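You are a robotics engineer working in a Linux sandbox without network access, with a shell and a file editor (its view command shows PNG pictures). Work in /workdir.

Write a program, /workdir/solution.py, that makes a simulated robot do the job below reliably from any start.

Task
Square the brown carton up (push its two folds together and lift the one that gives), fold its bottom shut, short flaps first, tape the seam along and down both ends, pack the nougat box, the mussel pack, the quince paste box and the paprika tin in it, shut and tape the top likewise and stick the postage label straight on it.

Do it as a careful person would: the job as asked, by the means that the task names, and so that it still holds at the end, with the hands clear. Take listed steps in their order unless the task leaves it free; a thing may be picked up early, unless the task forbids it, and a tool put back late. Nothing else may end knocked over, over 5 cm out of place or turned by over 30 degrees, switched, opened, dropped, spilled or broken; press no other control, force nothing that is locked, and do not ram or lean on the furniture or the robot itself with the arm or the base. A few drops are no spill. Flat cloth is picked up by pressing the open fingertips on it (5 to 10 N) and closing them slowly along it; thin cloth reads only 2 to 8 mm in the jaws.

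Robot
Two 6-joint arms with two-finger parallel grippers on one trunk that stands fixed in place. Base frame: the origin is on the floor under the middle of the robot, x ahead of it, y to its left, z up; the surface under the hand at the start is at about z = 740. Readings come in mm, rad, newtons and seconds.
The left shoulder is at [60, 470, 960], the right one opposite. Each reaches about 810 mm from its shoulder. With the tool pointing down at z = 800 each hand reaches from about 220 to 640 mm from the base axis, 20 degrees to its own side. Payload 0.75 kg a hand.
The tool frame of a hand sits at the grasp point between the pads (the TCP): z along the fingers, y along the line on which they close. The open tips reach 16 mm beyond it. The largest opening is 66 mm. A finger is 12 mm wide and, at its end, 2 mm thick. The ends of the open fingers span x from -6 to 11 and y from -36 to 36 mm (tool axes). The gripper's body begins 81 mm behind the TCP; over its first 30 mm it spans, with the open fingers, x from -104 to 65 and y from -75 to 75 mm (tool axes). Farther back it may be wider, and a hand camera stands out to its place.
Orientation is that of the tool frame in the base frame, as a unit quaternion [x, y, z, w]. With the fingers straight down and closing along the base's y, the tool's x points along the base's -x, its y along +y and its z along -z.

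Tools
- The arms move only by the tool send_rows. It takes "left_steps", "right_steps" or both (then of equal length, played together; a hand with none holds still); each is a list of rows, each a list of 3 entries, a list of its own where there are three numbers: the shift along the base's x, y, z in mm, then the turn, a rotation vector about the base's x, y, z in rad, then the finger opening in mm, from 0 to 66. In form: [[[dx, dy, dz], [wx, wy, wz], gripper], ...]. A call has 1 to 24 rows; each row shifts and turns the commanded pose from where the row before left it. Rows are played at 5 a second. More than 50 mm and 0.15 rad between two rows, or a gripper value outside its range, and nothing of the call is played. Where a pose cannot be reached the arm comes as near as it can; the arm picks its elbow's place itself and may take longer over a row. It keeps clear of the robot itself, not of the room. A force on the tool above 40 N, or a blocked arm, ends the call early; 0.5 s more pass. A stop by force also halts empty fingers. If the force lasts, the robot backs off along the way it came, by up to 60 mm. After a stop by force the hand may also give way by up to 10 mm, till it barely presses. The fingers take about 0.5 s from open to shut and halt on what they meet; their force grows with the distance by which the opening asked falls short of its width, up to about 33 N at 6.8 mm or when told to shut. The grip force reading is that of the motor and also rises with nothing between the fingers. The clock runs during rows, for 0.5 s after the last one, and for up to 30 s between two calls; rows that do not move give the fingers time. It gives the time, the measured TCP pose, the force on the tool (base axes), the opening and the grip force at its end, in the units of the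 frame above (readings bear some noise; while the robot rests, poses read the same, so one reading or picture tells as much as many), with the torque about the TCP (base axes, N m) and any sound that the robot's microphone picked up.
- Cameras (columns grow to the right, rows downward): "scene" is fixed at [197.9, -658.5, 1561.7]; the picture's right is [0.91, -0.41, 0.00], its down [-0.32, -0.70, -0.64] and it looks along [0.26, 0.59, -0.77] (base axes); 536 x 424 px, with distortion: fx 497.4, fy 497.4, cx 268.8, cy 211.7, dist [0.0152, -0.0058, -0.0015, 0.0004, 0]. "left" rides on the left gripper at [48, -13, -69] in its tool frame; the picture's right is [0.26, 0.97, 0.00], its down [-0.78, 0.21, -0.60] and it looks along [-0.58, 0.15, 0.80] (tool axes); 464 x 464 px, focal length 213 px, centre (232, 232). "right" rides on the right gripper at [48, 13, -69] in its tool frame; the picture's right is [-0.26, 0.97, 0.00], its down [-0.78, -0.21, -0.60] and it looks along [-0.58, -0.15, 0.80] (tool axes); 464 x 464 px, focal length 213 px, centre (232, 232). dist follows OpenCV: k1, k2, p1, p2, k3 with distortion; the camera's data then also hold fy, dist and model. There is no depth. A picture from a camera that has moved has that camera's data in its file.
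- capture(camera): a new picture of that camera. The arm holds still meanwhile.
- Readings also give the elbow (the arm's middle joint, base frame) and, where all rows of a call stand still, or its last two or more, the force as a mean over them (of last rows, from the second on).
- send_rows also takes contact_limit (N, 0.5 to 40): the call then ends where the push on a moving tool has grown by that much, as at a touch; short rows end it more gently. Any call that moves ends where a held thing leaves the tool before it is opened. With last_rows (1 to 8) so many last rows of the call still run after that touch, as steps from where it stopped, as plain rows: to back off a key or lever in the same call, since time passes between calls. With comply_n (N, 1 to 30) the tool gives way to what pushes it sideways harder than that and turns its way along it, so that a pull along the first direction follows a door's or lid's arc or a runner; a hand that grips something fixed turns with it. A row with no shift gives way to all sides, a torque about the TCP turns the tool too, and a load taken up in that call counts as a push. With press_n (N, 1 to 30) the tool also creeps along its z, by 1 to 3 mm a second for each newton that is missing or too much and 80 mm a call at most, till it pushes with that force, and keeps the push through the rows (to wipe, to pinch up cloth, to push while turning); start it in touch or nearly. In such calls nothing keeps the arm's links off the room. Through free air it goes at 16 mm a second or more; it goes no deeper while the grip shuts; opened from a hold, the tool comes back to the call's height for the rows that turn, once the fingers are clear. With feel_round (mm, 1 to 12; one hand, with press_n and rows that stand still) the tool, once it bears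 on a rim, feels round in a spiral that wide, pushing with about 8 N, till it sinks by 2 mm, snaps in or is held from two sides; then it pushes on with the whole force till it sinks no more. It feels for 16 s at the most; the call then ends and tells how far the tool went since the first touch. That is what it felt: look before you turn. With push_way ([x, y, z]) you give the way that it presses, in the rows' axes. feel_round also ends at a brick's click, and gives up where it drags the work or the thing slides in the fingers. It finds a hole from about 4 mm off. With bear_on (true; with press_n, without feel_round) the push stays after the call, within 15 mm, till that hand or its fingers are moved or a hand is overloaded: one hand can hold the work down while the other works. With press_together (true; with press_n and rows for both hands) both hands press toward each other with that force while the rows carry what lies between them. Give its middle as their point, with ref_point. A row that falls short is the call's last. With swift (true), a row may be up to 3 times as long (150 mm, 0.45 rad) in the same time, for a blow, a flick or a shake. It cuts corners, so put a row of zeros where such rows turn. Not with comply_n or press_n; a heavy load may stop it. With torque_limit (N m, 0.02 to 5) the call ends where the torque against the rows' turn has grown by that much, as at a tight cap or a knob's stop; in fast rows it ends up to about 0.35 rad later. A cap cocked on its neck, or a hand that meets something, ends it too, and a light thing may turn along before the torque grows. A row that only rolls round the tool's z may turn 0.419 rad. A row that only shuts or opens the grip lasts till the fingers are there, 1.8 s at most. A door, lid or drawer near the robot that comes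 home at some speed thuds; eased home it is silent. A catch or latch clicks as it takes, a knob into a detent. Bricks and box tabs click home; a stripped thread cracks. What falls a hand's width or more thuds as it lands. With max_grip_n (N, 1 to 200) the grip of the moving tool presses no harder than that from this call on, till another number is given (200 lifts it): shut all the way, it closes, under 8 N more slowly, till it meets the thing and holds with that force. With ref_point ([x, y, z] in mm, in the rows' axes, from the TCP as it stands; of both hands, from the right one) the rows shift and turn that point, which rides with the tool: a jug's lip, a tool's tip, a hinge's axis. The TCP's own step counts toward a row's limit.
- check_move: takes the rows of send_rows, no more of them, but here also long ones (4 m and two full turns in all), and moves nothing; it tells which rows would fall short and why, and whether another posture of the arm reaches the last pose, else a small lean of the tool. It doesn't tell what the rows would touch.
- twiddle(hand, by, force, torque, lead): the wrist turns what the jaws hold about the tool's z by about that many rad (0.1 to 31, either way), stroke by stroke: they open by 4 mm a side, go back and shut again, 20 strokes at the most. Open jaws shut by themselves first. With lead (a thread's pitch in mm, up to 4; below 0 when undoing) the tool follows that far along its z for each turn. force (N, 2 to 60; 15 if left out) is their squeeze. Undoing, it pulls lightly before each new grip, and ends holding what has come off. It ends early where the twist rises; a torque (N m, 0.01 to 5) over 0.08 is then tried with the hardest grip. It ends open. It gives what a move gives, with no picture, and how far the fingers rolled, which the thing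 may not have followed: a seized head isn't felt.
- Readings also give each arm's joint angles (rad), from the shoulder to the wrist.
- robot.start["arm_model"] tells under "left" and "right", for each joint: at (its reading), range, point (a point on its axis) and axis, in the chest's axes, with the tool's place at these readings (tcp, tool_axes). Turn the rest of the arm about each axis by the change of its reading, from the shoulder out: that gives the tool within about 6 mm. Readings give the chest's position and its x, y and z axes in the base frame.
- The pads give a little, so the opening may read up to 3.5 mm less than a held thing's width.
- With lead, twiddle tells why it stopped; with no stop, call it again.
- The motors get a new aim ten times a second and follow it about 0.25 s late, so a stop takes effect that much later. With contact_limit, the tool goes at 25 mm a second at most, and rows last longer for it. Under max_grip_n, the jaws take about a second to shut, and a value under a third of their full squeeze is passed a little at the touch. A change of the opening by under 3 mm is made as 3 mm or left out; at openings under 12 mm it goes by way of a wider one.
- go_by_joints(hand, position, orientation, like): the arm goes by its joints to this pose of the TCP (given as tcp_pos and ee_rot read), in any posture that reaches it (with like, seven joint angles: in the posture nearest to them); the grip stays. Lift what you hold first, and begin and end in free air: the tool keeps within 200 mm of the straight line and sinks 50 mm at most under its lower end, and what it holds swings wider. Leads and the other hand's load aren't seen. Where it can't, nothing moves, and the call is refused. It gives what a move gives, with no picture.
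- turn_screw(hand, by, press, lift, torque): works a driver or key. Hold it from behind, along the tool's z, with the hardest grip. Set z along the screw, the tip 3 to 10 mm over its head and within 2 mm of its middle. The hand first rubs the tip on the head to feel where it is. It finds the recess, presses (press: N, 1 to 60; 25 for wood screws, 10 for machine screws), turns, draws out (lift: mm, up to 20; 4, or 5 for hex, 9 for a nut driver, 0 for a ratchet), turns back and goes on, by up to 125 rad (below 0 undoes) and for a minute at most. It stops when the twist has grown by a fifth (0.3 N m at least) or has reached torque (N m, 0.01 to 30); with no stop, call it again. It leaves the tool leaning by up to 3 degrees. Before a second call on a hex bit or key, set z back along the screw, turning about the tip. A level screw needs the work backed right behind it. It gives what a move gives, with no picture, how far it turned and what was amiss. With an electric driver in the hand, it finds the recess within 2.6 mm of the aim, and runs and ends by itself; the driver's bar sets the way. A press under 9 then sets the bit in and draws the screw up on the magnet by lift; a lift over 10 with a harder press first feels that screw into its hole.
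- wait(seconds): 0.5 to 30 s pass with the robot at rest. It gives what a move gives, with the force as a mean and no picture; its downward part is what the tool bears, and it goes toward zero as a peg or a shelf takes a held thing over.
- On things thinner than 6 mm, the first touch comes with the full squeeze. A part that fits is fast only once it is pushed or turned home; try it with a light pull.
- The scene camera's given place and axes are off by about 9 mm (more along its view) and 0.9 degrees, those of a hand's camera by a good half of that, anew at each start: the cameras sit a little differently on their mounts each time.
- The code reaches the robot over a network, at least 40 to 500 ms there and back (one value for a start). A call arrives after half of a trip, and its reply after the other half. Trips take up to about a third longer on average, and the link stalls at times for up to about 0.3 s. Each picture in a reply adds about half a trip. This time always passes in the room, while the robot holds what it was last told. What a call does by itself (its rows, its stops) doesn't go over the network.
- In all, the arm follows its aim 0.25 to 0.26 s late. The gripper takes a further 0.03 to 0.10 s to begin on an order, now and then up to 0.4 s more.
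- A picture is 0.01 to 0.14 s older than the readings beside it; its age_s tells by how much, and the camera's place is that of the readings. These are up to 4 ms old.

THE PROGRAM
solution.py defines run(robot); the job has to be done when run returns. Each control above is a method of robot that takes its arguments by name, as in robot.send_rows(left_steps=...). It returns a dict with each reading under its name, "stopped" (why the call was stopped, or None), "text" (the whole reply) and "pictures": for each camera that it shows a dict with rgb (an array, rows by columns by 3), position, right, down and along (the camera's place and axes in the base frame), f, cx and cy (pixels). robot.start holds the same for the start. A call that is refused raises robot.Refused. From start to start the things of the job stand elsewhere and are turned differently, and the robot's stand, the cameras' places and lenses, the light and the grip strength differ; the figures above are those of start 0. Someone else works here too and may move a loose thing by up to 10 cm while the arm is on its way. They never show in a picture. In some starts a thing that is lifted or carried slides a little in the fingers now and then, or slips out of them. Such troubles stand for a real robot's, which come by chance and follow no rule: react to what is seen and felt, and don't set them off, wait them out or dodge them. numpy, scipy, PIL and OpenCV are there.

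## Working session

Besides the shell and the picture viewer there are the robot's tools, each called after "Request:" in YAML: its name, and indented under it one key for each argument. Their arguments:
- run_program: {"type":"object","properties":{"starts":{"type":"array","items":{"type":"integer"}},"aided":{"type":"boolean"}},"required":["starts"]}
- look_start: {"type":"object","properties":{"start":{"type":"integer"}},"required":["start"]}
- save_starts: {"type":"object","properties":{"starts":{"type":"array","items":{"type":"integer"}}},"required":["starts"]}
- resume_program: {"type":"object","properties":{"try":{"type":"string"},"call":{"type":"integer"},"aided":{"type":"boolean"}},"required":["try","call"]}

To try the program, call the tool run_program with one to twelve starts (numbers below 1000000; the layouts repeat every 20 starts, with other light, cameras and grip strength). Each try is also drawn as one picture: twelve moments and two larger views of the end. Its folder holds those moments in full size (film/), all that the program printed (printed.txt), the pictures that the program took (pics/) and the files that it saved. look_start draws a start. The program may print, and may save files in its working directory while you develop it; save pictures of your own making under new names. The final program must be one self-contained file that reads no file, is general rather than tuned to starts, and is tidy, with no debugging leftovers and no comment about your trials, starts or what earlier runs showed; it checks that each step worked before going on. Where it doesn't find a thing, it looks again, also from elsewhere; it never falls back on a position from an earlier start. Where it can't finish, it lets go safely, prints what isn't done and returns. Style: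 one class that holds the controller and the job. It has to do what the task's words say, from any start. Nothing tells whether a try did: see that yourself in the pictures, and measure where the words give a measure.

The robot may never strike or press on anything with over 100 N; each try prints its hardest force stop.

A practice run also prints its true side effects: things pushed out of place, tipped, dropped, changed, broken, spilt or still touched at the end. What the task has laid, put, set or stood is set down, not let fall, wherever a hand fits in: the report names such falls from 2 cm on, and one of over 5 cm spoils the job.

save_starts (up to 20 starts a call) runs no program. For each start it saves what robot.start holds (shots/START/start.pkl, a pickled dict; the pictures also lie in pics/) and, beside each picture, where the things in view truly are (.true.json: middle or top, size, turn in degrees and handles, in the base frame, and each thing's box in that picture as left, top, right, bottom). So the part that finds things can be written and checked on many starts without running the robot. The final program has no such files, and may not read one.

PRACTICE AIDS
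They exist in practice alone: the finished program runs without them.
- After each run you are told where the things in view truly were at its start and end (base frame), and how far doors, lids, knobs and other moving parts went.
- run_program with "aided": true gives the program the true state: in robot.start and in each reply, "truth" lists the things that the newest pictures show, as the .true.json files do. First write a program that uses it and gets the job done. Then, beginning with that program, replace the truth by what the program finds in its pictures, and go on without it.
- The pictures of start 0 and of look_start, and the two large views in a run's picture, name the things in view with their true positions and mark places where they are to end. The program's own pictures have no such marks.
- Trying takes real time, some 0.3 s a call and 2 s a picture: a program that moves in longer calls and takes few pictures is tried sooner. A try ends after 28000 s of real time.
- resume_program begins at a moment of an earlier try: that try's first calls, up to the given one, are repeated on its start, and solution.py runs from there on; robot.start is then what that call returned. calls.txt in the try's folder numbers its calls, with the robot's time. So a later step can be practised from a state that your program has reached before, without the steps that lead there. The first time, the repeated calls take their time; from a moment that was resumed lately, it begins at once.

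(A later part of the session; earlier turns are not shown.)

```bash
cd /workdir; cat src/30_eyes.py src/40_places.py
```

```text
    # ------------------------------------------------------------------ looking

    def view(self, camera, picture):
        """A picture with its camera's data, and with the parts that show the robot's arms marked."""
        focal, centre = vec(picture["f"], picture.get("fy", picture["f"])), vec(picture["cx"], picture["cy"])
        pos, rot = vec(*picture["position"]), np.column_stack([picture[axis] for axis in ("right", "down", "along")])
        view = Record(camera=camera, rgb=picture["rgb"], focal=focal, centre=centre, mount=(pos, rot))
        inside = np.ones(view.rgb.shape[:2], np.float32)
        if "dist" in picture:
            lens = np.array([[focal[0], 0, centre[0]], [0, focal[1], centre[1]], [0, 0, 1]]), vec(*picture["dist"])
            view.rgb, inside = cv2.undistort(view.rgb, *lens), cv2.erode(cv2.undistort(inside, *lens), np.ones((7, 7)))
        if camera in SIDE:
            tool_pos, tool_rot = self.read_pose(camera)
            view.mount, view.joints = ((pos - tool_pos) @ tool_rot, tool_rot.T @ rot), self.reading(camera)
        view.pos, view.rot = true_camera(view, self.errors[camera])
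        balls = []
        for hand in SIDE:
            centres, radii, _ = self.balls(hand, self.joints(hand), self.gap(hand))
            upper_arm = np.linspace(shoulder(hand), links(hand, self.joints(hand))[0], 8)
            balls += [np.column_stack([centres, 1.05 * radii + 3]), np.insert(upper_arm, 3, 55, axis=1)]
        balls = np.vstack(balls)
        view.clear = open_sight(view, balls[:, :3], balls[:, 3]) * (inside > 0.99)
        return self.develop(view) if self.white else view

    def develop(self, view):
        view.pos, view.rot = true_camera(view, self.errors[view.camera])
        white, gain = self.white[view.camera]
        view.tone = (tones(view.rgb) - white) * gain
        view.edges = edge_fields(view)
        return view

    def snapshot(self, camera):
        return self.view(camera, self.call("capture", camera=camera)["pictures"][camera])

    def camera_poses(self, hand, eye, rot):
        """The tool poses that put a hand's camera at places."""
        rot = rot @ self.mount[hand][1].T
        return eye - rot @ self.mount[hand][0], rot

    def peek(self, hand, target, azimuth, elevation=55.0, distance=300.0):
        """Takes a picture of target from about that side of it and that far off."""
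        aside, higher, roll = grid([-40, -20, 0, 20, 40], [-12, 0, 12, 24], np.arange(0, 360, 30))
        ways = tilted(np.maximum(90 - elevation - higher, 5), azimuth + aside + 180)
        rot = frame(ways, x=np.cross(ways, Z)) @ spin(Z, roll) @ spin(-X, 16)
        pos, rot = self.camera_poses(hand, target - distance * ways, rot)
        stroke = self.choose(hand, pos[:, None], rot[:, None], np.abs(aside) / 30 + np.abs(higher) / 15, 40, 15)
        self.begin(stroke, busy=self.pushing())
        return self.snapshot(hand)

    def look(self, target, attempt=0, hands=SIDE, distance=300.0):
        """Pictures of a place from the hands that are free and can get there, and from the scene camera."""
        views = []
        for hand in hands:
            if hand not in self.held and not self.push[hand].any():
                azimuth = 180 + SIDE[hand] * (55, 100, 20)[attempt % 3]
                try:
                    views.append(self.peek(hand, target, azimuth, (55, 62, 70)[attempt % 3], distance))
                except RuntimeError:
                    continue
        return views + [self.snapshot("scene")]

    def survey(self):
        """Looks all over the table, and learns from the pictures how the joints and the cameras are off."""
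        self.world["unknown table"] = box((600, 0, TABLE + 40), (2000, 2400, 170))
        self.world["unknown back"] = box((800, 0, TABLE + 110), (400, 2400, 330))
        for hand in SIDE:
            self.mount[hand] = self.view(hand, self.robot.start["pictures"][hand]).mount
            self.by_joints(hand, self.joints(hand))
        self.rest("right")
        views = []
        for hand in SIDE:
            for *eye, x, y, roll in SURVEY[hand]:
                rot = frame(vec(x, y, TABLE) - eye, y=-X) @ spin(Z, roll)
                self.travel(hand, inverse(hand, *self.camera_poses(hand, vec(*eye), rot)))
                views.append(self.snapshot(hand))
            self.rest(hand)
        views.append(self.snapshot("scene"))
        self.errors = calibrate(views, matches(views))
        self.offset = {hand: self.errors[hand][:6] for hand in SIDE}
        self.white = {camera: colour_cast([v for v in views if v.camera == camera]) for camera in CAMERAS}
        del self.world["unknown table"], self.world["unknown back"]
        self.map_table([self.develop(view) for view in views])

    def map_table(self, views):
        """Finds everything on the table."""
        def find(shape, low, high, z, yaws, tries=4):
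            return search(shape, views, low, high, self.table + z, np.arange(*yaws), tries)

        shapes = {name: solid(*GOODS[name]) for name in GOODS}
        fits = {name: find(shape, (180, -250), (720, 500), TRAY, (0, 180, 15)) for name, shape in shapes.items()}
        heights = [refine(shapes[name], fit.place, views, True, 1).place[2] - TRAY for name, fit in fits.items()]
        shapes["label"], shapes["gun"] = label_shape(), gun_shape()
        fits["label"] = find(shapes["label"], (180, -250), (720, 500), TRAY + FEEDER[2], (0, 360, 12))
        heights += [refine(shapes["label"], fits["label"].place, views, True, 1).place[2] - TRAY - FEEDER[2]] * 2
        fits["gun"] = find(shapes["gun"], (250, -850), (680, -250), TRAY + 29, (0, 360, 10))
        self.table = np.median(heights)
        self.world["table"] = box((600, 0, self.table - 50), (2000, 2400, 100))
        for name, fit in fits.items():
            fit = refine(shapes[name], fit.place + (self.table - TABLE) * vec(0, 0, 1, 0), views, first=1)
            self.note(name, shapes[name], fit.place)
        middle = np.mean([self.things[name].place[:2] for name in (*GOODS, "label")], 0)
        for name, size, near in (("board of goods", (235, 330, TRAY), middle),
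                                 ("board of gun", (330, 160, TRAY), self.things["gun"].place[:2])):
            place = find(tray_shape(size), near - 60, near + 60, 0, (0, 180, 6), 8).place
            self.world[name] = box(place[:3] + TRAY / 2 * Z, size, spin(Z, place[3]))
        basin = find(tray_shape((220, 300, 70), "yellow"), (600, -600), (950, 500), 0, (-30, 30, 6))
        if basin.edge > 0.25:
            for name, size in (("basin", (225, 305, 75)), ("basin cloth", (170, 200, 120))):
                self.world[name] = box(basin.place[:3] + size[2] / 2 * Z, size, spin(Z, basin.place[3]))
        leaflet = find(leaflet_shape(), (480, -600), (850, 300), 0, (-30, 30, 5))
        if leaflet.edge > 0.3:
            self.world["leaflet"] = leaflet_box(leaflet.place)
        self.table_edge = find(table_edge_shape(), (100, -200), (400, -199), 0, (0, 1)).place[0]
        self.place_flat(find(flat_shape(), (250, -550), (680, 150), 0, (0, 360, 6)))

    def note(self, name, shape, place):
        """Records where a thing is."""
        self.things[name] = Record(shape=shape, place=place)
        pos, rot = place[:3], spin(Z, place[3])
        if name == "gun":
            self.world.update(gun_boxes(pos, rot))
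        elif name == "label":
            self.world["label"] = box(pos, (*LABEL, 1), rot)
            if pos[2] < self.table + TRAY + FEEDER[2] + 8:
                self.world["feeder"] = box(pos + rot @ vec(26, 0, -FEEDER[2] / 2), FEEDER, rot)
        else:
            self.world[name] = box(pos + shape.boxes[0].centre, 2 * shape.boxes[0].half, rot)

    def on_board(self, points, names=("goods",)):
        """How far points lie within the rim of a board, seen from above."""
        boards = [self.world["board of " + name] for name in names]
        return -np.min([box_distance(changed(b, half=b.half + 1000 * Z), points) for b in boards], 0)

    def grounded(self, name, place):
        """A thing's place, with the height of what it lies on there."""
        if name == "label":
            return place
        raised = self.within(place) or self.on_board(place[:3], BOARDS) > 0
        return vec(*place[:2], self.table + TRAY * raised + 29 * (name == "gun"), place[3])

    def within(self, place):
        """Whether a place lies, seen from above, within the standing carton's walls."""
        off = np.abs((place[:3] - self.carton.pos) @ self.carton.rot[:, ::2])
        return self.carton.rot[2, 1] > 0.9 and (off < (LENGTH / 2, WIDTH / 2)).all()

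    def spot(self, name, views, fell_at=None):
        """Finds a thing again in some views, where it was or not far off; gives how far it has moved, or None."""
        def doubtful(fit, edge):
            return fit.edge < edge or (fit.colour < 0.1 and (fit.edge < 0.58 or norm(fit.place[:2] - thing.place[:2]) > 12))

        thing = self.things[name]
        fit = changed(refine(thing.shape, thing.place, views), shape=thing.shape)
        if doubtful(fit, 0.5):
            near, span = (thing.place[:2], 130) if fell_at is None else (fell_at[:2], 190)
            for shape in sides_up(*GOODS[name]) if name in GOODS and fell_at is not None else [thing.shape]:
                other = search(shape, views, near - span, near + span, thing.place[2], np.arange(0, 360, 12))
                other = changed(refine(shape, self.grounded(name, other.place), views), shape=shape)
                fit = max(fit, other, key=lambda fit: fit.score)
        if doubtful(fit, 0.38) or fit.score < 0.55:
            return None
        self.note(name, fit.shape, fit.place)
        return norm(fit.place[:2] - thing.place[:2]) + abs(wrap(fit.place[3] - thing.place[3], 180))

    def find_again(self, name, fell_at=None):
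        """Looks for a thing from one side after another until it is found."""
        views = []
        for attempt in range(4):
            near = self.things[name].place[:3] if fell_at is None else vec(*fell_at[:2], self.table)
            views += self.look(near, attempt, distance=300 + 30 * attempt)
            if self.spot(name, views, near if attempt else fell_at) is not None:
                return
        raise RuntimeError(f"the {name} is not to be found")

    def imagine(self, carton):
        self.world.update(carton_boxes(carton))
        for name, b in self.inside.items():
            self.world["carton with " + name] = box(carton.pos + carton.rot @ b.centre, 2 * b.half, carton.rot @ b.rot)

    def believe(self, carton):
        self.carton = carton
        self.imagine(carton)

    def place_flat(self, fit):
        self.believe(Record(pos=fit.place[:3] + BOARD * Z, rot=spin(Z, fit.place[3]), angle=0.0, flaps=np.zeros((2, 4))))

    def see_flat(self):
        """Finds the carton while it lies flat; tells whether it does."""
        near, views = self.carton.pos[:2], []
        for attempt in range(2):
            views += self.look(vec(*near, self.table), attempt, distance=340)
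            yaws = heading(self.carton.rot[:, 0]) + np.arange(-48, 49, 6)
            fit = search(flat_shape(), views, near - 130, near + 130, self.table, yaws)
            if fit.edge > 0.42 and fit.colour > 0.2:
                self.place_flat(fit)
                return True
        return False

    def see_carton(self, hands=SIDE, **freedom):
        """Finds the carton, which should be much as it is thought to be."""
        self.believe(set_on(self.carton, self.table))
        views = []
        for attempt, (reach, swing) in enumerate(((64 if len(self.taped) > 1 else 24, 12), (72, 28))):
            views += self.look(self.carton.pos + 30 * Z, attempt, hands, 320)
            carton = self.match_carton([self.carton], views, reach=reach, swing=swing, **freedom)
            if carton.score > (LIKELY if attempt else SURE):
                self.believe(carton)
                return carton
        raise RuntimeError("the carton is not as it should be")

    def check_carton(self, views):
        """Raises an error if the views show the carton elsewhere than it is thought to be.

        Where a closer look has just put the carton back at the same place, that counts.
        """
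        def differ(one, other):
            return norm(carton_points(one) - carton_points(other)).mean() > 9

        carton = self.match_carton([self.carton], views, reach=0, swing=0)
        if carton.score < LIKELY and (self.doubted is None or differ(self.doubted, self.carton)):
            other = self.match_carton([self.carton], views, reach=104, swing=20)
            carton = other if other.score > carton.score + 0.1 else carton
        if carton.score > SURE and differ(carton, self.carton):
            self.doubted = self.carton
            self.believe(carton)
            raise RuntimeError("the carton has moved")

    def see_anyhow(self, before, *midway):
        """Finds the carton when it may be as it should be after a step, as it was midway or before, or have fallen."""
        guesses = [self.carton, *midway] + [before] * (before is not self.carton)
        if any(guess.angle < 60 and abs(guess.rot[2, 1]) < 0.5 for guess in guesses) and self.see_flat():
            return
        guesses = [set_on(changed(guess, angle=max(guess.angle, 45.0)), self.table) for guess in guesses]
        fallen = [set_on(way, self.table) for way in tipped(guesses[-1])]
        freedom = dict(loose={BOTTOM, TOP} - self.taped, shear=20 * (before.flaps[BOTTOM].max() < 60))
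        self.world["carton somewhere"] = box(before.pos, (300, 300, 2 * (self.table + 250 - before.pos[2])))
        views = []
        try:
            for attempt, (reach, swing) in enumerate(((48, 12), (96, 28), (136, 44))):
                views += self.look(before.pos * [1, 1, 0] + (self.table + 100) * Z, attempt, distance=360)
                best = self.match_carton(guesses, views, reach=reach, swing=swing, **freedom)
                if attempt and best.score < SURE:
                    other = self.match_carton(fallen, views, reach=reach, swing=swing)
                    best = other if other.score > best.score + 0.04 else best
                if best.score > (SURE, SURE, LIKELY)[attempt]:
                    self.believe(best)
                    return
        finally:
            del self.world["carton somewhere"]
        raise RuntimeError("the carton is not to be found")

    def match_carton(self, guesses, views, **freedom):
        """The best fit near any of the guesses; of several, one counts more or less as the bottom's tape shows on it."""
        fits = [fit_carton(guess, views, **freedom) for guess in guesses]
        if len(fits) > 1 and BOTTOM in self.sealed:
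            fits = [changed(fit, score=fit.score + 0.08 * np.sum(np.array(tape_shares(fit, BOTTOM, views)) - 0.5)) for fit in fits]
        return max(fits, key=lambda fit: fit.score)
    # ------------------------------------------------------------------ finding room for the carton

    def room_for(self, points):
        """How far sets of points stay from the other things, and from hanging too far over the table's edge."""
        room = np.where(points[..., 2] < self.table + 15, points[..., 0] - self.table_edge + 40, 100)
        for name, b in self.world.items():
            if not name.startswith(("carton", "table")):
                room = np.minimum(room, box_distance(b, points))
        return room.min(-1)

    def strain(self, plan, carton):
        """How hard it would be to carry out a plan with the carton there."""
        room = self.room_for(carton_points(carton))
        self.imagine(carton)
        try:
            return sum(stroke.strain for stroke in plan(carton)) + 0.2 * max(25 - room, 0) if room > -3 else np.inf
        except RuntimeError:
            return np.inf
        finally:
            self.imagine(self.carton)

    def best_place(self, plan, usual, spread):
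        """The carton at the place (x, y, yaw) that suits a plan best, here or about the usual one, and the strain there."""
        points = carton_points(put_at(self.carton, 0, 0, 0))
        here = vec(*self.carton.pos[:2], usual[2] + wrap(heading(self.carton.rot[:, 0]) - usual[2], 180))
        best, least, spread = here, self.strain(plan, self.carton), vec(*spread)
        for turn_of_search in range(12):
            wide = np.isinf(least) or not turn_of_search
            places = self.rng.normal(size=(900, 3)) * spread * np.linspace(0, 1, 900)[:, None] ** 0.25
            places += np.array([usual, usual, here] * 300) if wide else best
            room = self.room_for(placed(points, np.insert(places, 2, 0, axis=1)))
            for place in places[room > 3][:40 if wide else 16]:
                strain = self.strain(plan, put_at(self.carton, *place))
                if strain < least:
                    best, least = place, strain
            self.daring = min(self.daring + 3 * (np.isinf(least) and turn_of_search > 5), 9)
            spread = spread * (1 if np.isinf(least) else 0.6)
            if spread[1] < 8:
                break
        if np.isinf(least):
            raise RuntimeError("there is no room to work on the carton")
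        return best, least

    def bring(self, plan, move, usual, spread=(35, 60, 10), slack=2.5):
        """Moves the carton until it stands well for a plan."""
        place, least = self.best_place(plan, usual, spread)
        for attempt in range(7):
            if self.strain(plan, self.carton) < least + slack + attempt:
                return
            self.attempt(move, put_at(self.carton, *place))

    def reach_toward(self, plan, target):
        """Plans to move the carton to a target, or else as near as it can go; gives where to, and the strokes."""
        def to_go(carton):
            return norm(carton.pos - target.pos) + 150 * norm(rotvec(carton.rot @ target.rot.T))

        def room(carton):
            return min(self.room_for(carton_points(on_the_way(self.carton, carton, part))) for part in (0.25, 0.5, 0.75, 1))

        stops = [on_the_way(self.carton, target, part) for part in (1, 0.75, 0.5, 0.3)]
        stops += [put_at(stop, *vec(*stop.pos[:2], heading(stop.rot[:, 0])) + self.rng.normal(size=3) * (25, 25, 5))
                  for stop in stops * 12]
        least = min(room(self.carton), 2) - 2
        for there in sorted(stops, key=to_go):
            if to_go(there) < 0.85 * to_go(self.carton) and room(there) > least:
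                with suppress(RuntimeError):
                    return there, plan(self.carton, there)
        raise RuntimeError("the carton cannot be moved there")

    def plan_drag(self, carton, target, hands=SIDE):
        """A fingertip of each hand presses on top of the carton; the right one alone can shift it, but not turn it."""
        strokes, tops = [], [top_spots(on_the_way(carton, target, part)) for part in (0, 0, 0, 1 / 3, 2 / 3, 1, 1)]
        off = tops[0] - tops[0].mean(0)
        cost = (norm(off).max() - norm(off)) / 60 if len(hands) > 1 else norm(off)
        for hand in hands:
            rot, tilt, _, _ = tool_options([5, 18, 28, 37, 46], heading(carton.pos - shoulder(hand)) + np.arange(-80, 81, 20))
            i, k = grid(np.arange(len(rot)), np.arange(len(off)))
            pos = np.stack([touching(top[k] + z * Z, Z, rot[i]) for top, z in zip(tops, (50, 8, 0, 0, 0, 0, 60))], 1)
            strokes.append(self.choose(hand, pos, rot[i, None], tilt[i] / 15 + cost[k], 15, opening=0,
                                       touch=("table", "carton", "board"), beside=strokes and strokes[0]))
            taken = off[k[strokes[-1].index]]
            cost = np.where(norm(off - taken) > 100, norm(off + taken) / 50, np.inf)
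        return strokes

    def drag(self, target):
        """Slides the flat or the shut carton over the table under the fingertips.

        The left fingers lean far and hold poorly, so step by step the carton is turned about them and then shifted.
        """
        try:
            there, strokes = self.reach_toward(self.plan_drag, target)
        except RuntimeError:
            there, strokes = self.reach_toward(lambda *ends: self.plan_drag(*ends, ["right"]),
                                               changed(target, rot=self.carton.rot))
        hands = [stroke.hand for stroke in strokes]
        self.set_about(*strokes)
        self.trace(strokes, [1])
        self.settle(*hands)
        self.trace(strokes, [2], 3, pushes=dict.fromkeys(hands, -(11 if self.inside else 5) * Z))
        self.glide({s.hand: [(s.pos[j] + strokes[0].pos[i] - strokes[0].pos[j], s.rot[j]) for j in (3, 4, 5) for i in (j - 1, j)]
                    for s in strokes}, 8)
        self.believe(there)
        self.press(dict.fromkeys(hands, np.zeros(3)), 2)
        self.trace(strokes, [6])
        if there.angle < 20:
            self.see_anyhow(there)
        else:
            self.see_carton()

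    def plan_carry(self, carton, target):
        end, poses, costs = upper_end(carton), [], []
        side, skew, roll = grid([-40, -20, 0, 20, 40], [-45, -30, -15, 0, 15, 30, 45], [0, 180])
        for index in (FRONT, BACK):
            path = []
            for part, lift, back in ((0, 0, 40), (0, 0, 0), (0, 6, 0), (0.33, 6, 0), (0.67, 6, 0), (1, 6, 0), (1, 0, 0),
                                     (1, 0, 45)):
                f = flap(on_the_way(carton, target, part), end, index)
                rot = astride(f, skew, roll)
                pos = f.hinge + f.way * (FLAP - 12) + f.out * BOARD / 2 + np.outer(side, f.along)
                path.append((pos + lift * Z - back * rot[..., 2], rot))
            poses.append(stacked(path))
            costs.append(crowding("right", *path[1], carton) + np.abs(skew) / 30 + np.abs(side) / 30)
        pos, rot = map(np.concatenate, zip(*poses))
        return self.choose("right", pos, rot, np.concatenate(costs), opening=36, ignore=("carton",))

    def carry(self, target):
        """Moves the open carton by one of its long flaps."""
        there, stroke = self.reach_toward(self.plan_carry, target)
        self.set_about(stroke)
        self.trace([stroke], [1], 15)
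        self.pinch_flap()
        self.trace([stroke], range(2, 7), 15)
        self.believe(there)
        self.set_grip("right", 36)
        self.trace([stroke], [7])
        self.see_carton(loose=[upper_end(there)], shear=10 * (there.flaps[BOTTOM].max() < 60))
```

```bash
cd /workdir; cat src/50_square.py src/80_label.py
```

```text
    # ------------------------------------------------------------------ squaring the carton up

    def plan_open(self, flat):
        """The left tips stop one fold and later its wall; a tip of the right hand pushes the other fold and lifts it."""
        along, across, _ = flat.rot.T
        fold = flat.pos * [1, 1, 0] + self.table * Z - ((LENGTH + WIDTH) / 2 + 10) * along
        tilt, aside, side, roll = grid([22, 24, 27], np.arange(-40, 41, 10), [-36, -18, 0, 18, 36], [0, 180])
        rot, raised = (frame(np.outer(np.tan(np.radians(lean)), along) + np.outer(np.tan(np.radians(aside)), across) - Z,
                             x=along) @ spin(Z, roll) for lean in (tilt, tilt * 0 + 33))
        left_side = np.outer(side, across)
        low = touching(fold + left_side, -along, rot) + touching(np.zeros(3), Z, rot) + rot @ TIP
        early, late, right_side, roll = grid([12, 18, 24], [25, 35, 45], [-36, 0, 36], [0, 180])
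        left, right, cost = [], [], 0.0

        def off_boards(ahead, side):
            return np.where(self.on_board(fold + ahead * along + np.outer(side, across), BOARDS) < -10, 0, np.inf)

        def pad(ahead, height, part):
            tool = frame(tilted(early + part * (late - early), heading(-along)), y=along)
            point = fold + ahead * along + np.outer(right_side, across) + height * Z
            right.append((point - tool @ (TIP + OPEN / 2 * Y), tool @ spin(Z, roll)))

        for ahead, height in ((377, 45), (377, 0), (352, 0)):
            left.append((low + height * Z, rot))
            pad(ahead, height, 0)
        for angle, push, climb in ((13, 3, 0), (35, 3, 0), (55, 6, 0), (70, 6, 22), (85, 6, 42), (100, 6, 58), (85, 3, 58),
                                   (70, 0, 58), (52, -4, 58)):
            carton = self.opened(flat, angle)
            w = wall(carton, LEFT)
            point = w.middle + left_side + BOARD * w.out + (WIDTH / 2 - climb) * w.along
            left.append((touching(point, w.out, raised), raised) if climb else (low, rot))
            cost = np.maximum(cost, crowding("left", *left[-1], carton))
            way = vec(LENGTH + WIDTH * np.cos(np.radians(angle)), WIDTH * np.sin(np.radians(angle)))
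            pad(*(way - push * unit(way) - (0, 5)), np.clip((angle - 14) / 50, 0, 1))
        left.append((left[-1][0] + 70 * Z - 30 * along, raised))
        pad(LENGTH + 135, 185, 1)
        cost = cost + np.abs(tilt - 24) / 3 + np.abs(aside) / 15 + np.abs(side) / 30 + off_boards(0, side)
        right_cost = np.abs(early - 18) / 6 + np.abs(late - 35) / 15 + np.abs(right_side) / 30 + off_boards(377, right_side)
        limits = dict(want=12, least=0, touch=("table", "board"), ignore=("carton",))
        return [self.choose("left", *stacked(left), cost, opening=0, **limits),
                self.choose("right", *stacked(right), right_cost, **limits)]

    def opened(self, flat, angle=48.0):
        """The carton as it should lie once it is opened."""
        back = 10 + WIDTH / 2 * (1 - np.cos(np.radians(angle)))
        return set_on(changed(flat, pos=flat.pos - back * flat.rot[:, 0], angle=angle), self.table)

    def buckle(self, strokes, along, height):
        """Squeezes the folds together, the right hand at a height, and lifts one; tells whether the carton gave."""
        def squeeze(force):
            return {"left": force * along - 8 * Z, "right": -force * along}

        def span():
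            return norm(self.tip("left") - self.tip("right"))

        right = strokes[1]
        right.pos[:, 2] += height - right.pos[2, 2]
        self.trace(strokes, [1], pushes=squeeze(0))
        self.trace(strokes, [2], 4)
        for _ in range(3):
            short = height - self.pose("right")[0][2]
            if abs(short) > 0.8:
                right.pos[:, 2] += short * (1 if short > 0 else 0.5)
                self.trace(strokes, [2, 2])
        self.press(squeeze(6))
        flat = span()
        for marks, force in (([3], 12), ([3] * 6, 22), ([4], 5)):
            self.trace(strokes, marks, 6.5, pushes=squeeze(force))
            if self.pose("left")[0][2] > strokes[0].pos[2, 2] + 4.5:
                raise RuntimeError("the left tips went over the fold")
        if span() < flat - 8:
            return True
        self.trace(strokes, [2], 10, pushes=squeeze(0))
        return False

    def open_up(self):
        flat, strokes = self.carton, self.plan_open(self.carton)
        right, along = strokes[1], flat.rot[:, 0]
        self.set_about(*strokes)
        self.point["right"] = TIP + OPEN / 2 * Y * np.sign(along @ right.rot[1] @ Y)
        self.glide({s.hand: [(s.pos[1] + 8 * Z, s.rot[1])] for s in strokes}, 7)
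        self.touch_down()
        for stroke in strokes:
            stroke.pos[:, 2] += self.pose(stroke.hand)[0][2] - stroke.pos[1, 2]
        self.fold_heights = np.roll(self.fold_heights, 1)
        if not any(self.buckle(strokes, along, height) for height in right.pos[1, 2] + self.fold_heights):
            raise RuntimeError("the carton did not open")
        self.trace(strokes, [5], 7, pushes={"left": -8 * Z, "right": np.zeros(3)})
        if norm(self.pose("right")[0] - right.pos[5]) > 16:
            raise RuntimeError("the carton did not open far")
        self.trace(strokes, [6], 7, pushes={"left": np.zeros(3)})
        self.trace(strokes, [7, 8], 7)
        self.call("wait", seconds=3)
        self.trace(strokes, range(9, 12), 7)
        self.believe(self.opened(flat))
        self.trace(strokes, [12])
        self.point["right"] = TIP
        if self.see_carton(shear=30).angle < 25:
            raise RuntimeError("the carton fell flat again")

    def plan_shove(self, lying, target):
        """The open fingers push the lying carton on by the edge of its upper flap, in line with its middle."""
        f, move = flap(lying, BOTTOM, BACK), target.pos - lying.pos
        edge = f.hinge + FLAP * f.way
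        edge += f.along * ((lying.pos + move * ((edge - lying.pos) @ f.way) / (move @ f.way) - edge) @ f.along)
        tilt, roll = grid(np.arange(-20, 41, 10), [0, 180])
        rot = frame(tilted(tilt, heading(f.way)), y=f.along) @ spin(Z, roll)
        pos = edge + np.outer(10 + tilt / 10, f.way) - 14 * Z - rot @ TIP
        path = [(pos + off * f.way + part * move + above * Z, rot)
                for off, part, above in ((8, 0, 60), (8, 0, 0), (0, 1, 0), (12, 1, 0), (12, 1, 60))]
        return [self.choose("right", *stacked(path), np.abs(tilt) / 20 + crowding("right", pos, rot, lying), opening=50,
                            ignore=("carton",))]

    def shove(self, target):
        stroke, = self.plan_shove(self.carton, target)
        self.set_about(stroke)
        self.trace([stroke], [1, 2, 3], 10)
        self.believe(target)
        self.trace([stroke], [4])
        self.see_carton(shear=10)

    def way_to_stand(self, lying, shoves):
        """The least strain of standing the carton up, and the one of some shoves (how far, how much aside) that it takes."""
        best = Record(strain=self.strain(self.plan_stand, lying), target=None)
        for far, veer in shoves:
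            if best.strain > 5:
                target = pushed_on(lying, far, veer)
                strain = self.strain(lambda there: self.plan_shove(lying, there) + self.plan_stand(there), target) + 2
                best = Record(strain=strain, target=target) if strain < best.strain else best
        return best

    def plan_stand(self, lying):
        """The right hand lifts the upper flap of the near end until the carton stands on its far end."""
        along, target = lying.rot[:, 0], self.stood(lying)
        far = flap(target, TOP, FRONT)
        pivot = far.hinge + FLAP * far.way
        side, skew, bend, roll = grid([-60, -30, 0, 30], np.arange(-75, 76, 15), np.arange(0, 41, 10), [0, 180])
        start = turned(target, spin(along, 90), pivot)

        def pinch(carton, bend):
            f = flap(carton, BOTTOM, BACK, 0)
            rot = spin(f.along, bend)
            return (f.hinge + rot @ (f.way * (FLAP - 10) + f.out * BOARD / 2) + np.outer(side, f.along),
                    rot @ astride(f, skew, roll))

        pos, rot = pinch(lying, 0 * bend)[0], pinch(lying, bend)[1]
        path = [(pos - 45 * rot[..., 2], rot), (pos, rot), pinch(lying, bend)]
        for angle in (15, 30, 45, 60, 75, 90):
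            carton = turned(target, spin(along, 90 - angle), pivot)
            carton.pos = carton.pos + (lying.pos - start.pos) * max(1 - angle / 60, 0) + 10 * Z * (angle < 60)
            path.append(pinch(carton, bend * max(1 - angle / 45, 0)))
        path.append((path[-1][0] - 45 * path[-1][1][..., 2], path[-1][1]))
        cost = crowding("right", *path[1], lying) + crowding("right", *path[-2], target)
        beside = [carton_boxes(lying)[f"carton flap {BOTTOM}{index}"] for index in (RIGHT, LEFT)]
        cost += np.maximum(6 - room_from(beside, hand_balls("right", 44)[0], *path[1]), 0)
        cost += bend / 12 + 8 * (bend > 30) + np.abs(skew) / 50 + np.abs(side + 15) / 50
        return [self.choose("right", *stacked(path), cost, opening=44, ignore=("carton",))]

    def stood(self, lying):
        carton = set_on(turned(lying, spin(lying.rot[:, 0], -90)), self.table)
        return changed(carton, pos=carton.pos + X * (np.clip(carton.pos[0], self.table_edge + 120, 420) - carton.pos[0]))

    def stand_up(self):
        stroke, = self.plan_stand(self.carton)
        self.set_about(stroke)
        self.trace([stroke], [1], 15)
        self.knead(stroke, 2, 14, 5)
        self.pinch_flap()
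        self.trace([stroke], range(3, 9), 15)
        self.believe(self.stood(self.carton))
        self.set_grip("right", 36)
        self.trace([stroke], [9])
        self.see_carton(shear=30)

    def plan_bend(self, carton):
        """The right hand holds the back wall by its flap while the left one pushes the folds well past square."""
        angles = [carton.angle] * 2 + list(np.linspace(carton.angle, 150, 7)[1:]) + [115, 90, 72, 72]
        side, skew, roll = grid([-40, -20, 0, 20], [-30, -15, 0, 15, 30, 45], [0, 180])
        tilt, aside, left_roll = grid([40, 50, 60], [-30, -15, 0, 15, 30], [0, 180])
        right, left, right_cost, left_cost = [], [], 0.0, 0.0
        for j, angle in enumerate(angles):
            there, off = changed(carton, angle=angle), 45 * (j in (0, len(angles) - 1))
            f = flap(there, BOTTOM, BACK, 0)
            rot = astride(f, skew, roll)
            right.append((f.hinge + f.way * (FLAP - 16) + f.out * BOARD / 2 + np.outer(side, f.along)
                          - off * rot[..., 2], rot))
            f = flap(there, BOTTOM, LEFT, 0)
            rot = frame(tilted(tilt, heading(carton.rot[:, 0] - f.out) + aside), x=-Z) @ spin(Z, left_roll)
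            point = f.hinge + 35 * f.way + 36 * f.along + f.out * (BOARD + 10 * (j < 2 or j > 9)) + off * (Z + 0.4 * f.out)
            left.append((touching(point, f.out, rot), rot))
            if j in (1, 4, 7):
                right_cost = np.maximum(right_cost, crowding("right", *right[-1], there))
                left_cost = np.maximum(left_cost, crowding("left", *left[-1], there))
        right = self.choose("right", *stacked(right), right_cost + np.abs(skew - 10) / 30 + np.abs(side + 20) / 40,
                            opening=36, ignore=("carton",))
        left = self.choose("left", *stacked(left), left_cost + np.abs(tilt - 50) / 15 + np.abs(aside) / 30,
                           opening=0, ignore=("carton",), beside=right)
        return [right, left]

    def bend_square(self):
        strokes = self.plan_bend(self.carton)
        self.set_about(*strokes)
        self.trace(strokes, [1], 15)
        self.pinch_flap()
        self.trace(strokes, range(2, 8), 8)
        self.call("wait", seconds=5)
        self.trace(strokes, range(8, 11), 10)
        self.believe(changed(self.carton, angle=76.0))
        self.set_grip("right", 36)
        self.trace(strokes, [11])
        self.see_carton(shear=20, loose=[BOTTOM])

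    def square_up(self):
        def whole_plan(flat):
            return self.plan_open(flat) + [self.way_to_stand(pushed_on(self.opened(flat, 44.0), -10), [(100, -8)])]

        for _ in range(12):
            if self.carton.angle < 20 and self.carton.rot[2, 2] > 0.9:
                self.bring(whole_plan, self.drag, (420, -230, -75), (45, 70, 20))
                self.attempt(self.open_up)
            elif self.carton.rot[2, 1] > -0.9:
                target = self.way_to_stand(self.carton, itertools.product((50, 80, 110), (0, -10, 10))).target
                self.attempt(*(self.shove, target) if target else (self.stand_up,))
            elif self.carton.angle < 68:
                self.bring(self.plan_bend, self.carry, (*self.carton.pos[:2], heading(self.carton.rot[:, 0])))
                self.attempt(self.bend_square)
            else:
                return
        raise RuntimeError("the carton does not stand square")
    # ------------------------------------------------------------------ labelling

    def plan_label(self, carton):
        """Pinches a corner of the label's free end and lays it lengthwise on a long flap, hanging end first."""
        (top, ahead, left), place = lid(carton), self.things["label"].place
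        azimuth, roll, yaw, along, steeper = grid([-75, -65, -55, -45, 45, 55, 65, 75], [0, 180], [0, 180],
                                                  [-32, -16, 0, 16, 32], [0, 7, 14])
        taking, laying = (frame(tilted(65 - part * steeper, azimuth), y=Z) @ spin(Z, roll) for part in (0, 1))
        side, back = np.outer(-np.sign(azimuth), Y), -unit(taking[..., 2] * [1, 1, 0])
        corner = (13 - LABEL[0] / 2) * X + (LABEL[1] / 2 - 15) * side
        path = [(placed(corner - taking @ TIP + off, place), spin(Z, place[3]) @ taking) for off in
                (60 * back + 35 * Z, 32 * back, 0, 10 * Z - 15 * X, 130 * Z - 30 * X)]
        turning = spin(Z, heading(ahead) + yaw)
        middle = top + (turning @ (31 * side + np.outer(along, X))[..., None])[..., 0]
        offs = [z * Z - inward * unit(corner) for z, inward in ((120, 16), (85, 16), (65, 16), (45, 10), (25, 4), (10, 1), (0, 0))]
        path += [(middle + 3 * Z + (turning @ (corner - laying @ TIP + off)[..., None])[..., 0], turning @ laying)
                 for off in offs + [35 * back + 2 * Z, 65 * back + 60 * Z]]
        cost = (75 - np.abs(azimuth)) / 10 + np.abs(along) / 12 + steeper / 4
        stroke = self.easiest(lambda hand: self.choose(hand, *stacked(path), cost, 8, -5, leap=[4], opening=20,
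                                                       ignore=("label",), touch=("carton",)))
        if not stroke:
            raise RuntimeError("no hand can take the label to the carton")
        return changed(stroke, opening=26, place=vec(*middle[stroke.index], heading(ahead) + yaw[stroke.index]))

    def lay_label(self):
        stroke = self.approach("label", lambda: self.plan_label(self.carton))
        self.check_carton([self.snapshot(camera) for camera in CAMERAS])
        hand, (place, rot) = stroke.hand, (self.things["label"].place, stroke.rot[2])
        hanging = box((place[:3] - 35 * Z - stroke.pos[2]) @ rot, (90, LABEL[1], 70), rot.T @ spin(Z, place[3]))
        self.grasp("label", stroke, 0, 200, fill(hanging, 20))
        self.travel(hand, stroke.q[5], pace=0.4)
        self.settle(hand)
        self.trace([stroke], range(6, 12), 6)
        self.let_go(hand, 12)
        self.trace([stroke], [12], 5)
        self.trace([stroke], [13])
        self.things["label"] = Record(shape=label_shape("card"), place=stroke.place)
        self.see_carton()
        self.find_again("label")

    def plan_dab(self):
        """A fingertip presses the label down spot by spot, from its middle outward."""
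        place = self.things["label"].place
        marks = [(x, y, z) for x in (0, 24, 48, -24, -48) for y in (0, -28, 28) for z in (12, 0)]
        points = placed(np.array([(0, 0, 70)] + marks + [(0, 0, 70)], float), place)
        rot, tilt, _, _ = tool_options([10, 25, 40], place[3] + vec(-90, 90))
        pos = np.stack([touching(point, Z, rot) for point in points], 1)
        return self.choose("right", pos, rot[:, None], tilt / 20, opening=0, touch=("carton", "label"))

    def dab(self):
        stroke = self.plan_dab()
        self.begin(stroke)
        for j in range(1, len(stroke.pos) - 1, 2):
            self.trace([stroke], [j])
            self.trace([stroke], [j + 1], 6, pushes={"right": -4 * Z})
            self.trace([stroke], [j], pushes={"right": np.zeros(3)})
        self.trace([stroke], [-1])
        self.see_carton()
        self.find_again("label")

    def labelled(self):
        off = np.abs((self.things["label"].place[:3] - self.carton.pos) @ self.carton.rot[:, ::2])
        return (off < (HALF_LONG, HALF_WIDE)).all()

    def stick_label(self):
        for _ in range(4):
            if not self.labelled():
                self.bring(lambda carton: [self.plan_label(carton)], self.drag, (370, -130, -10), (35, 60, 15), 5)
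                self.attempt(self.lay_label)
        if not self.labelled():
            raise RuntimeError("the label is not on the carton")
        self.attempt(self.dab)
        if abs(wrap(self.things["label"].place[3] - heading(lid(self.carton)[1]), 180)) > 8:
            raise RuntimeError("the label sits askew")
```

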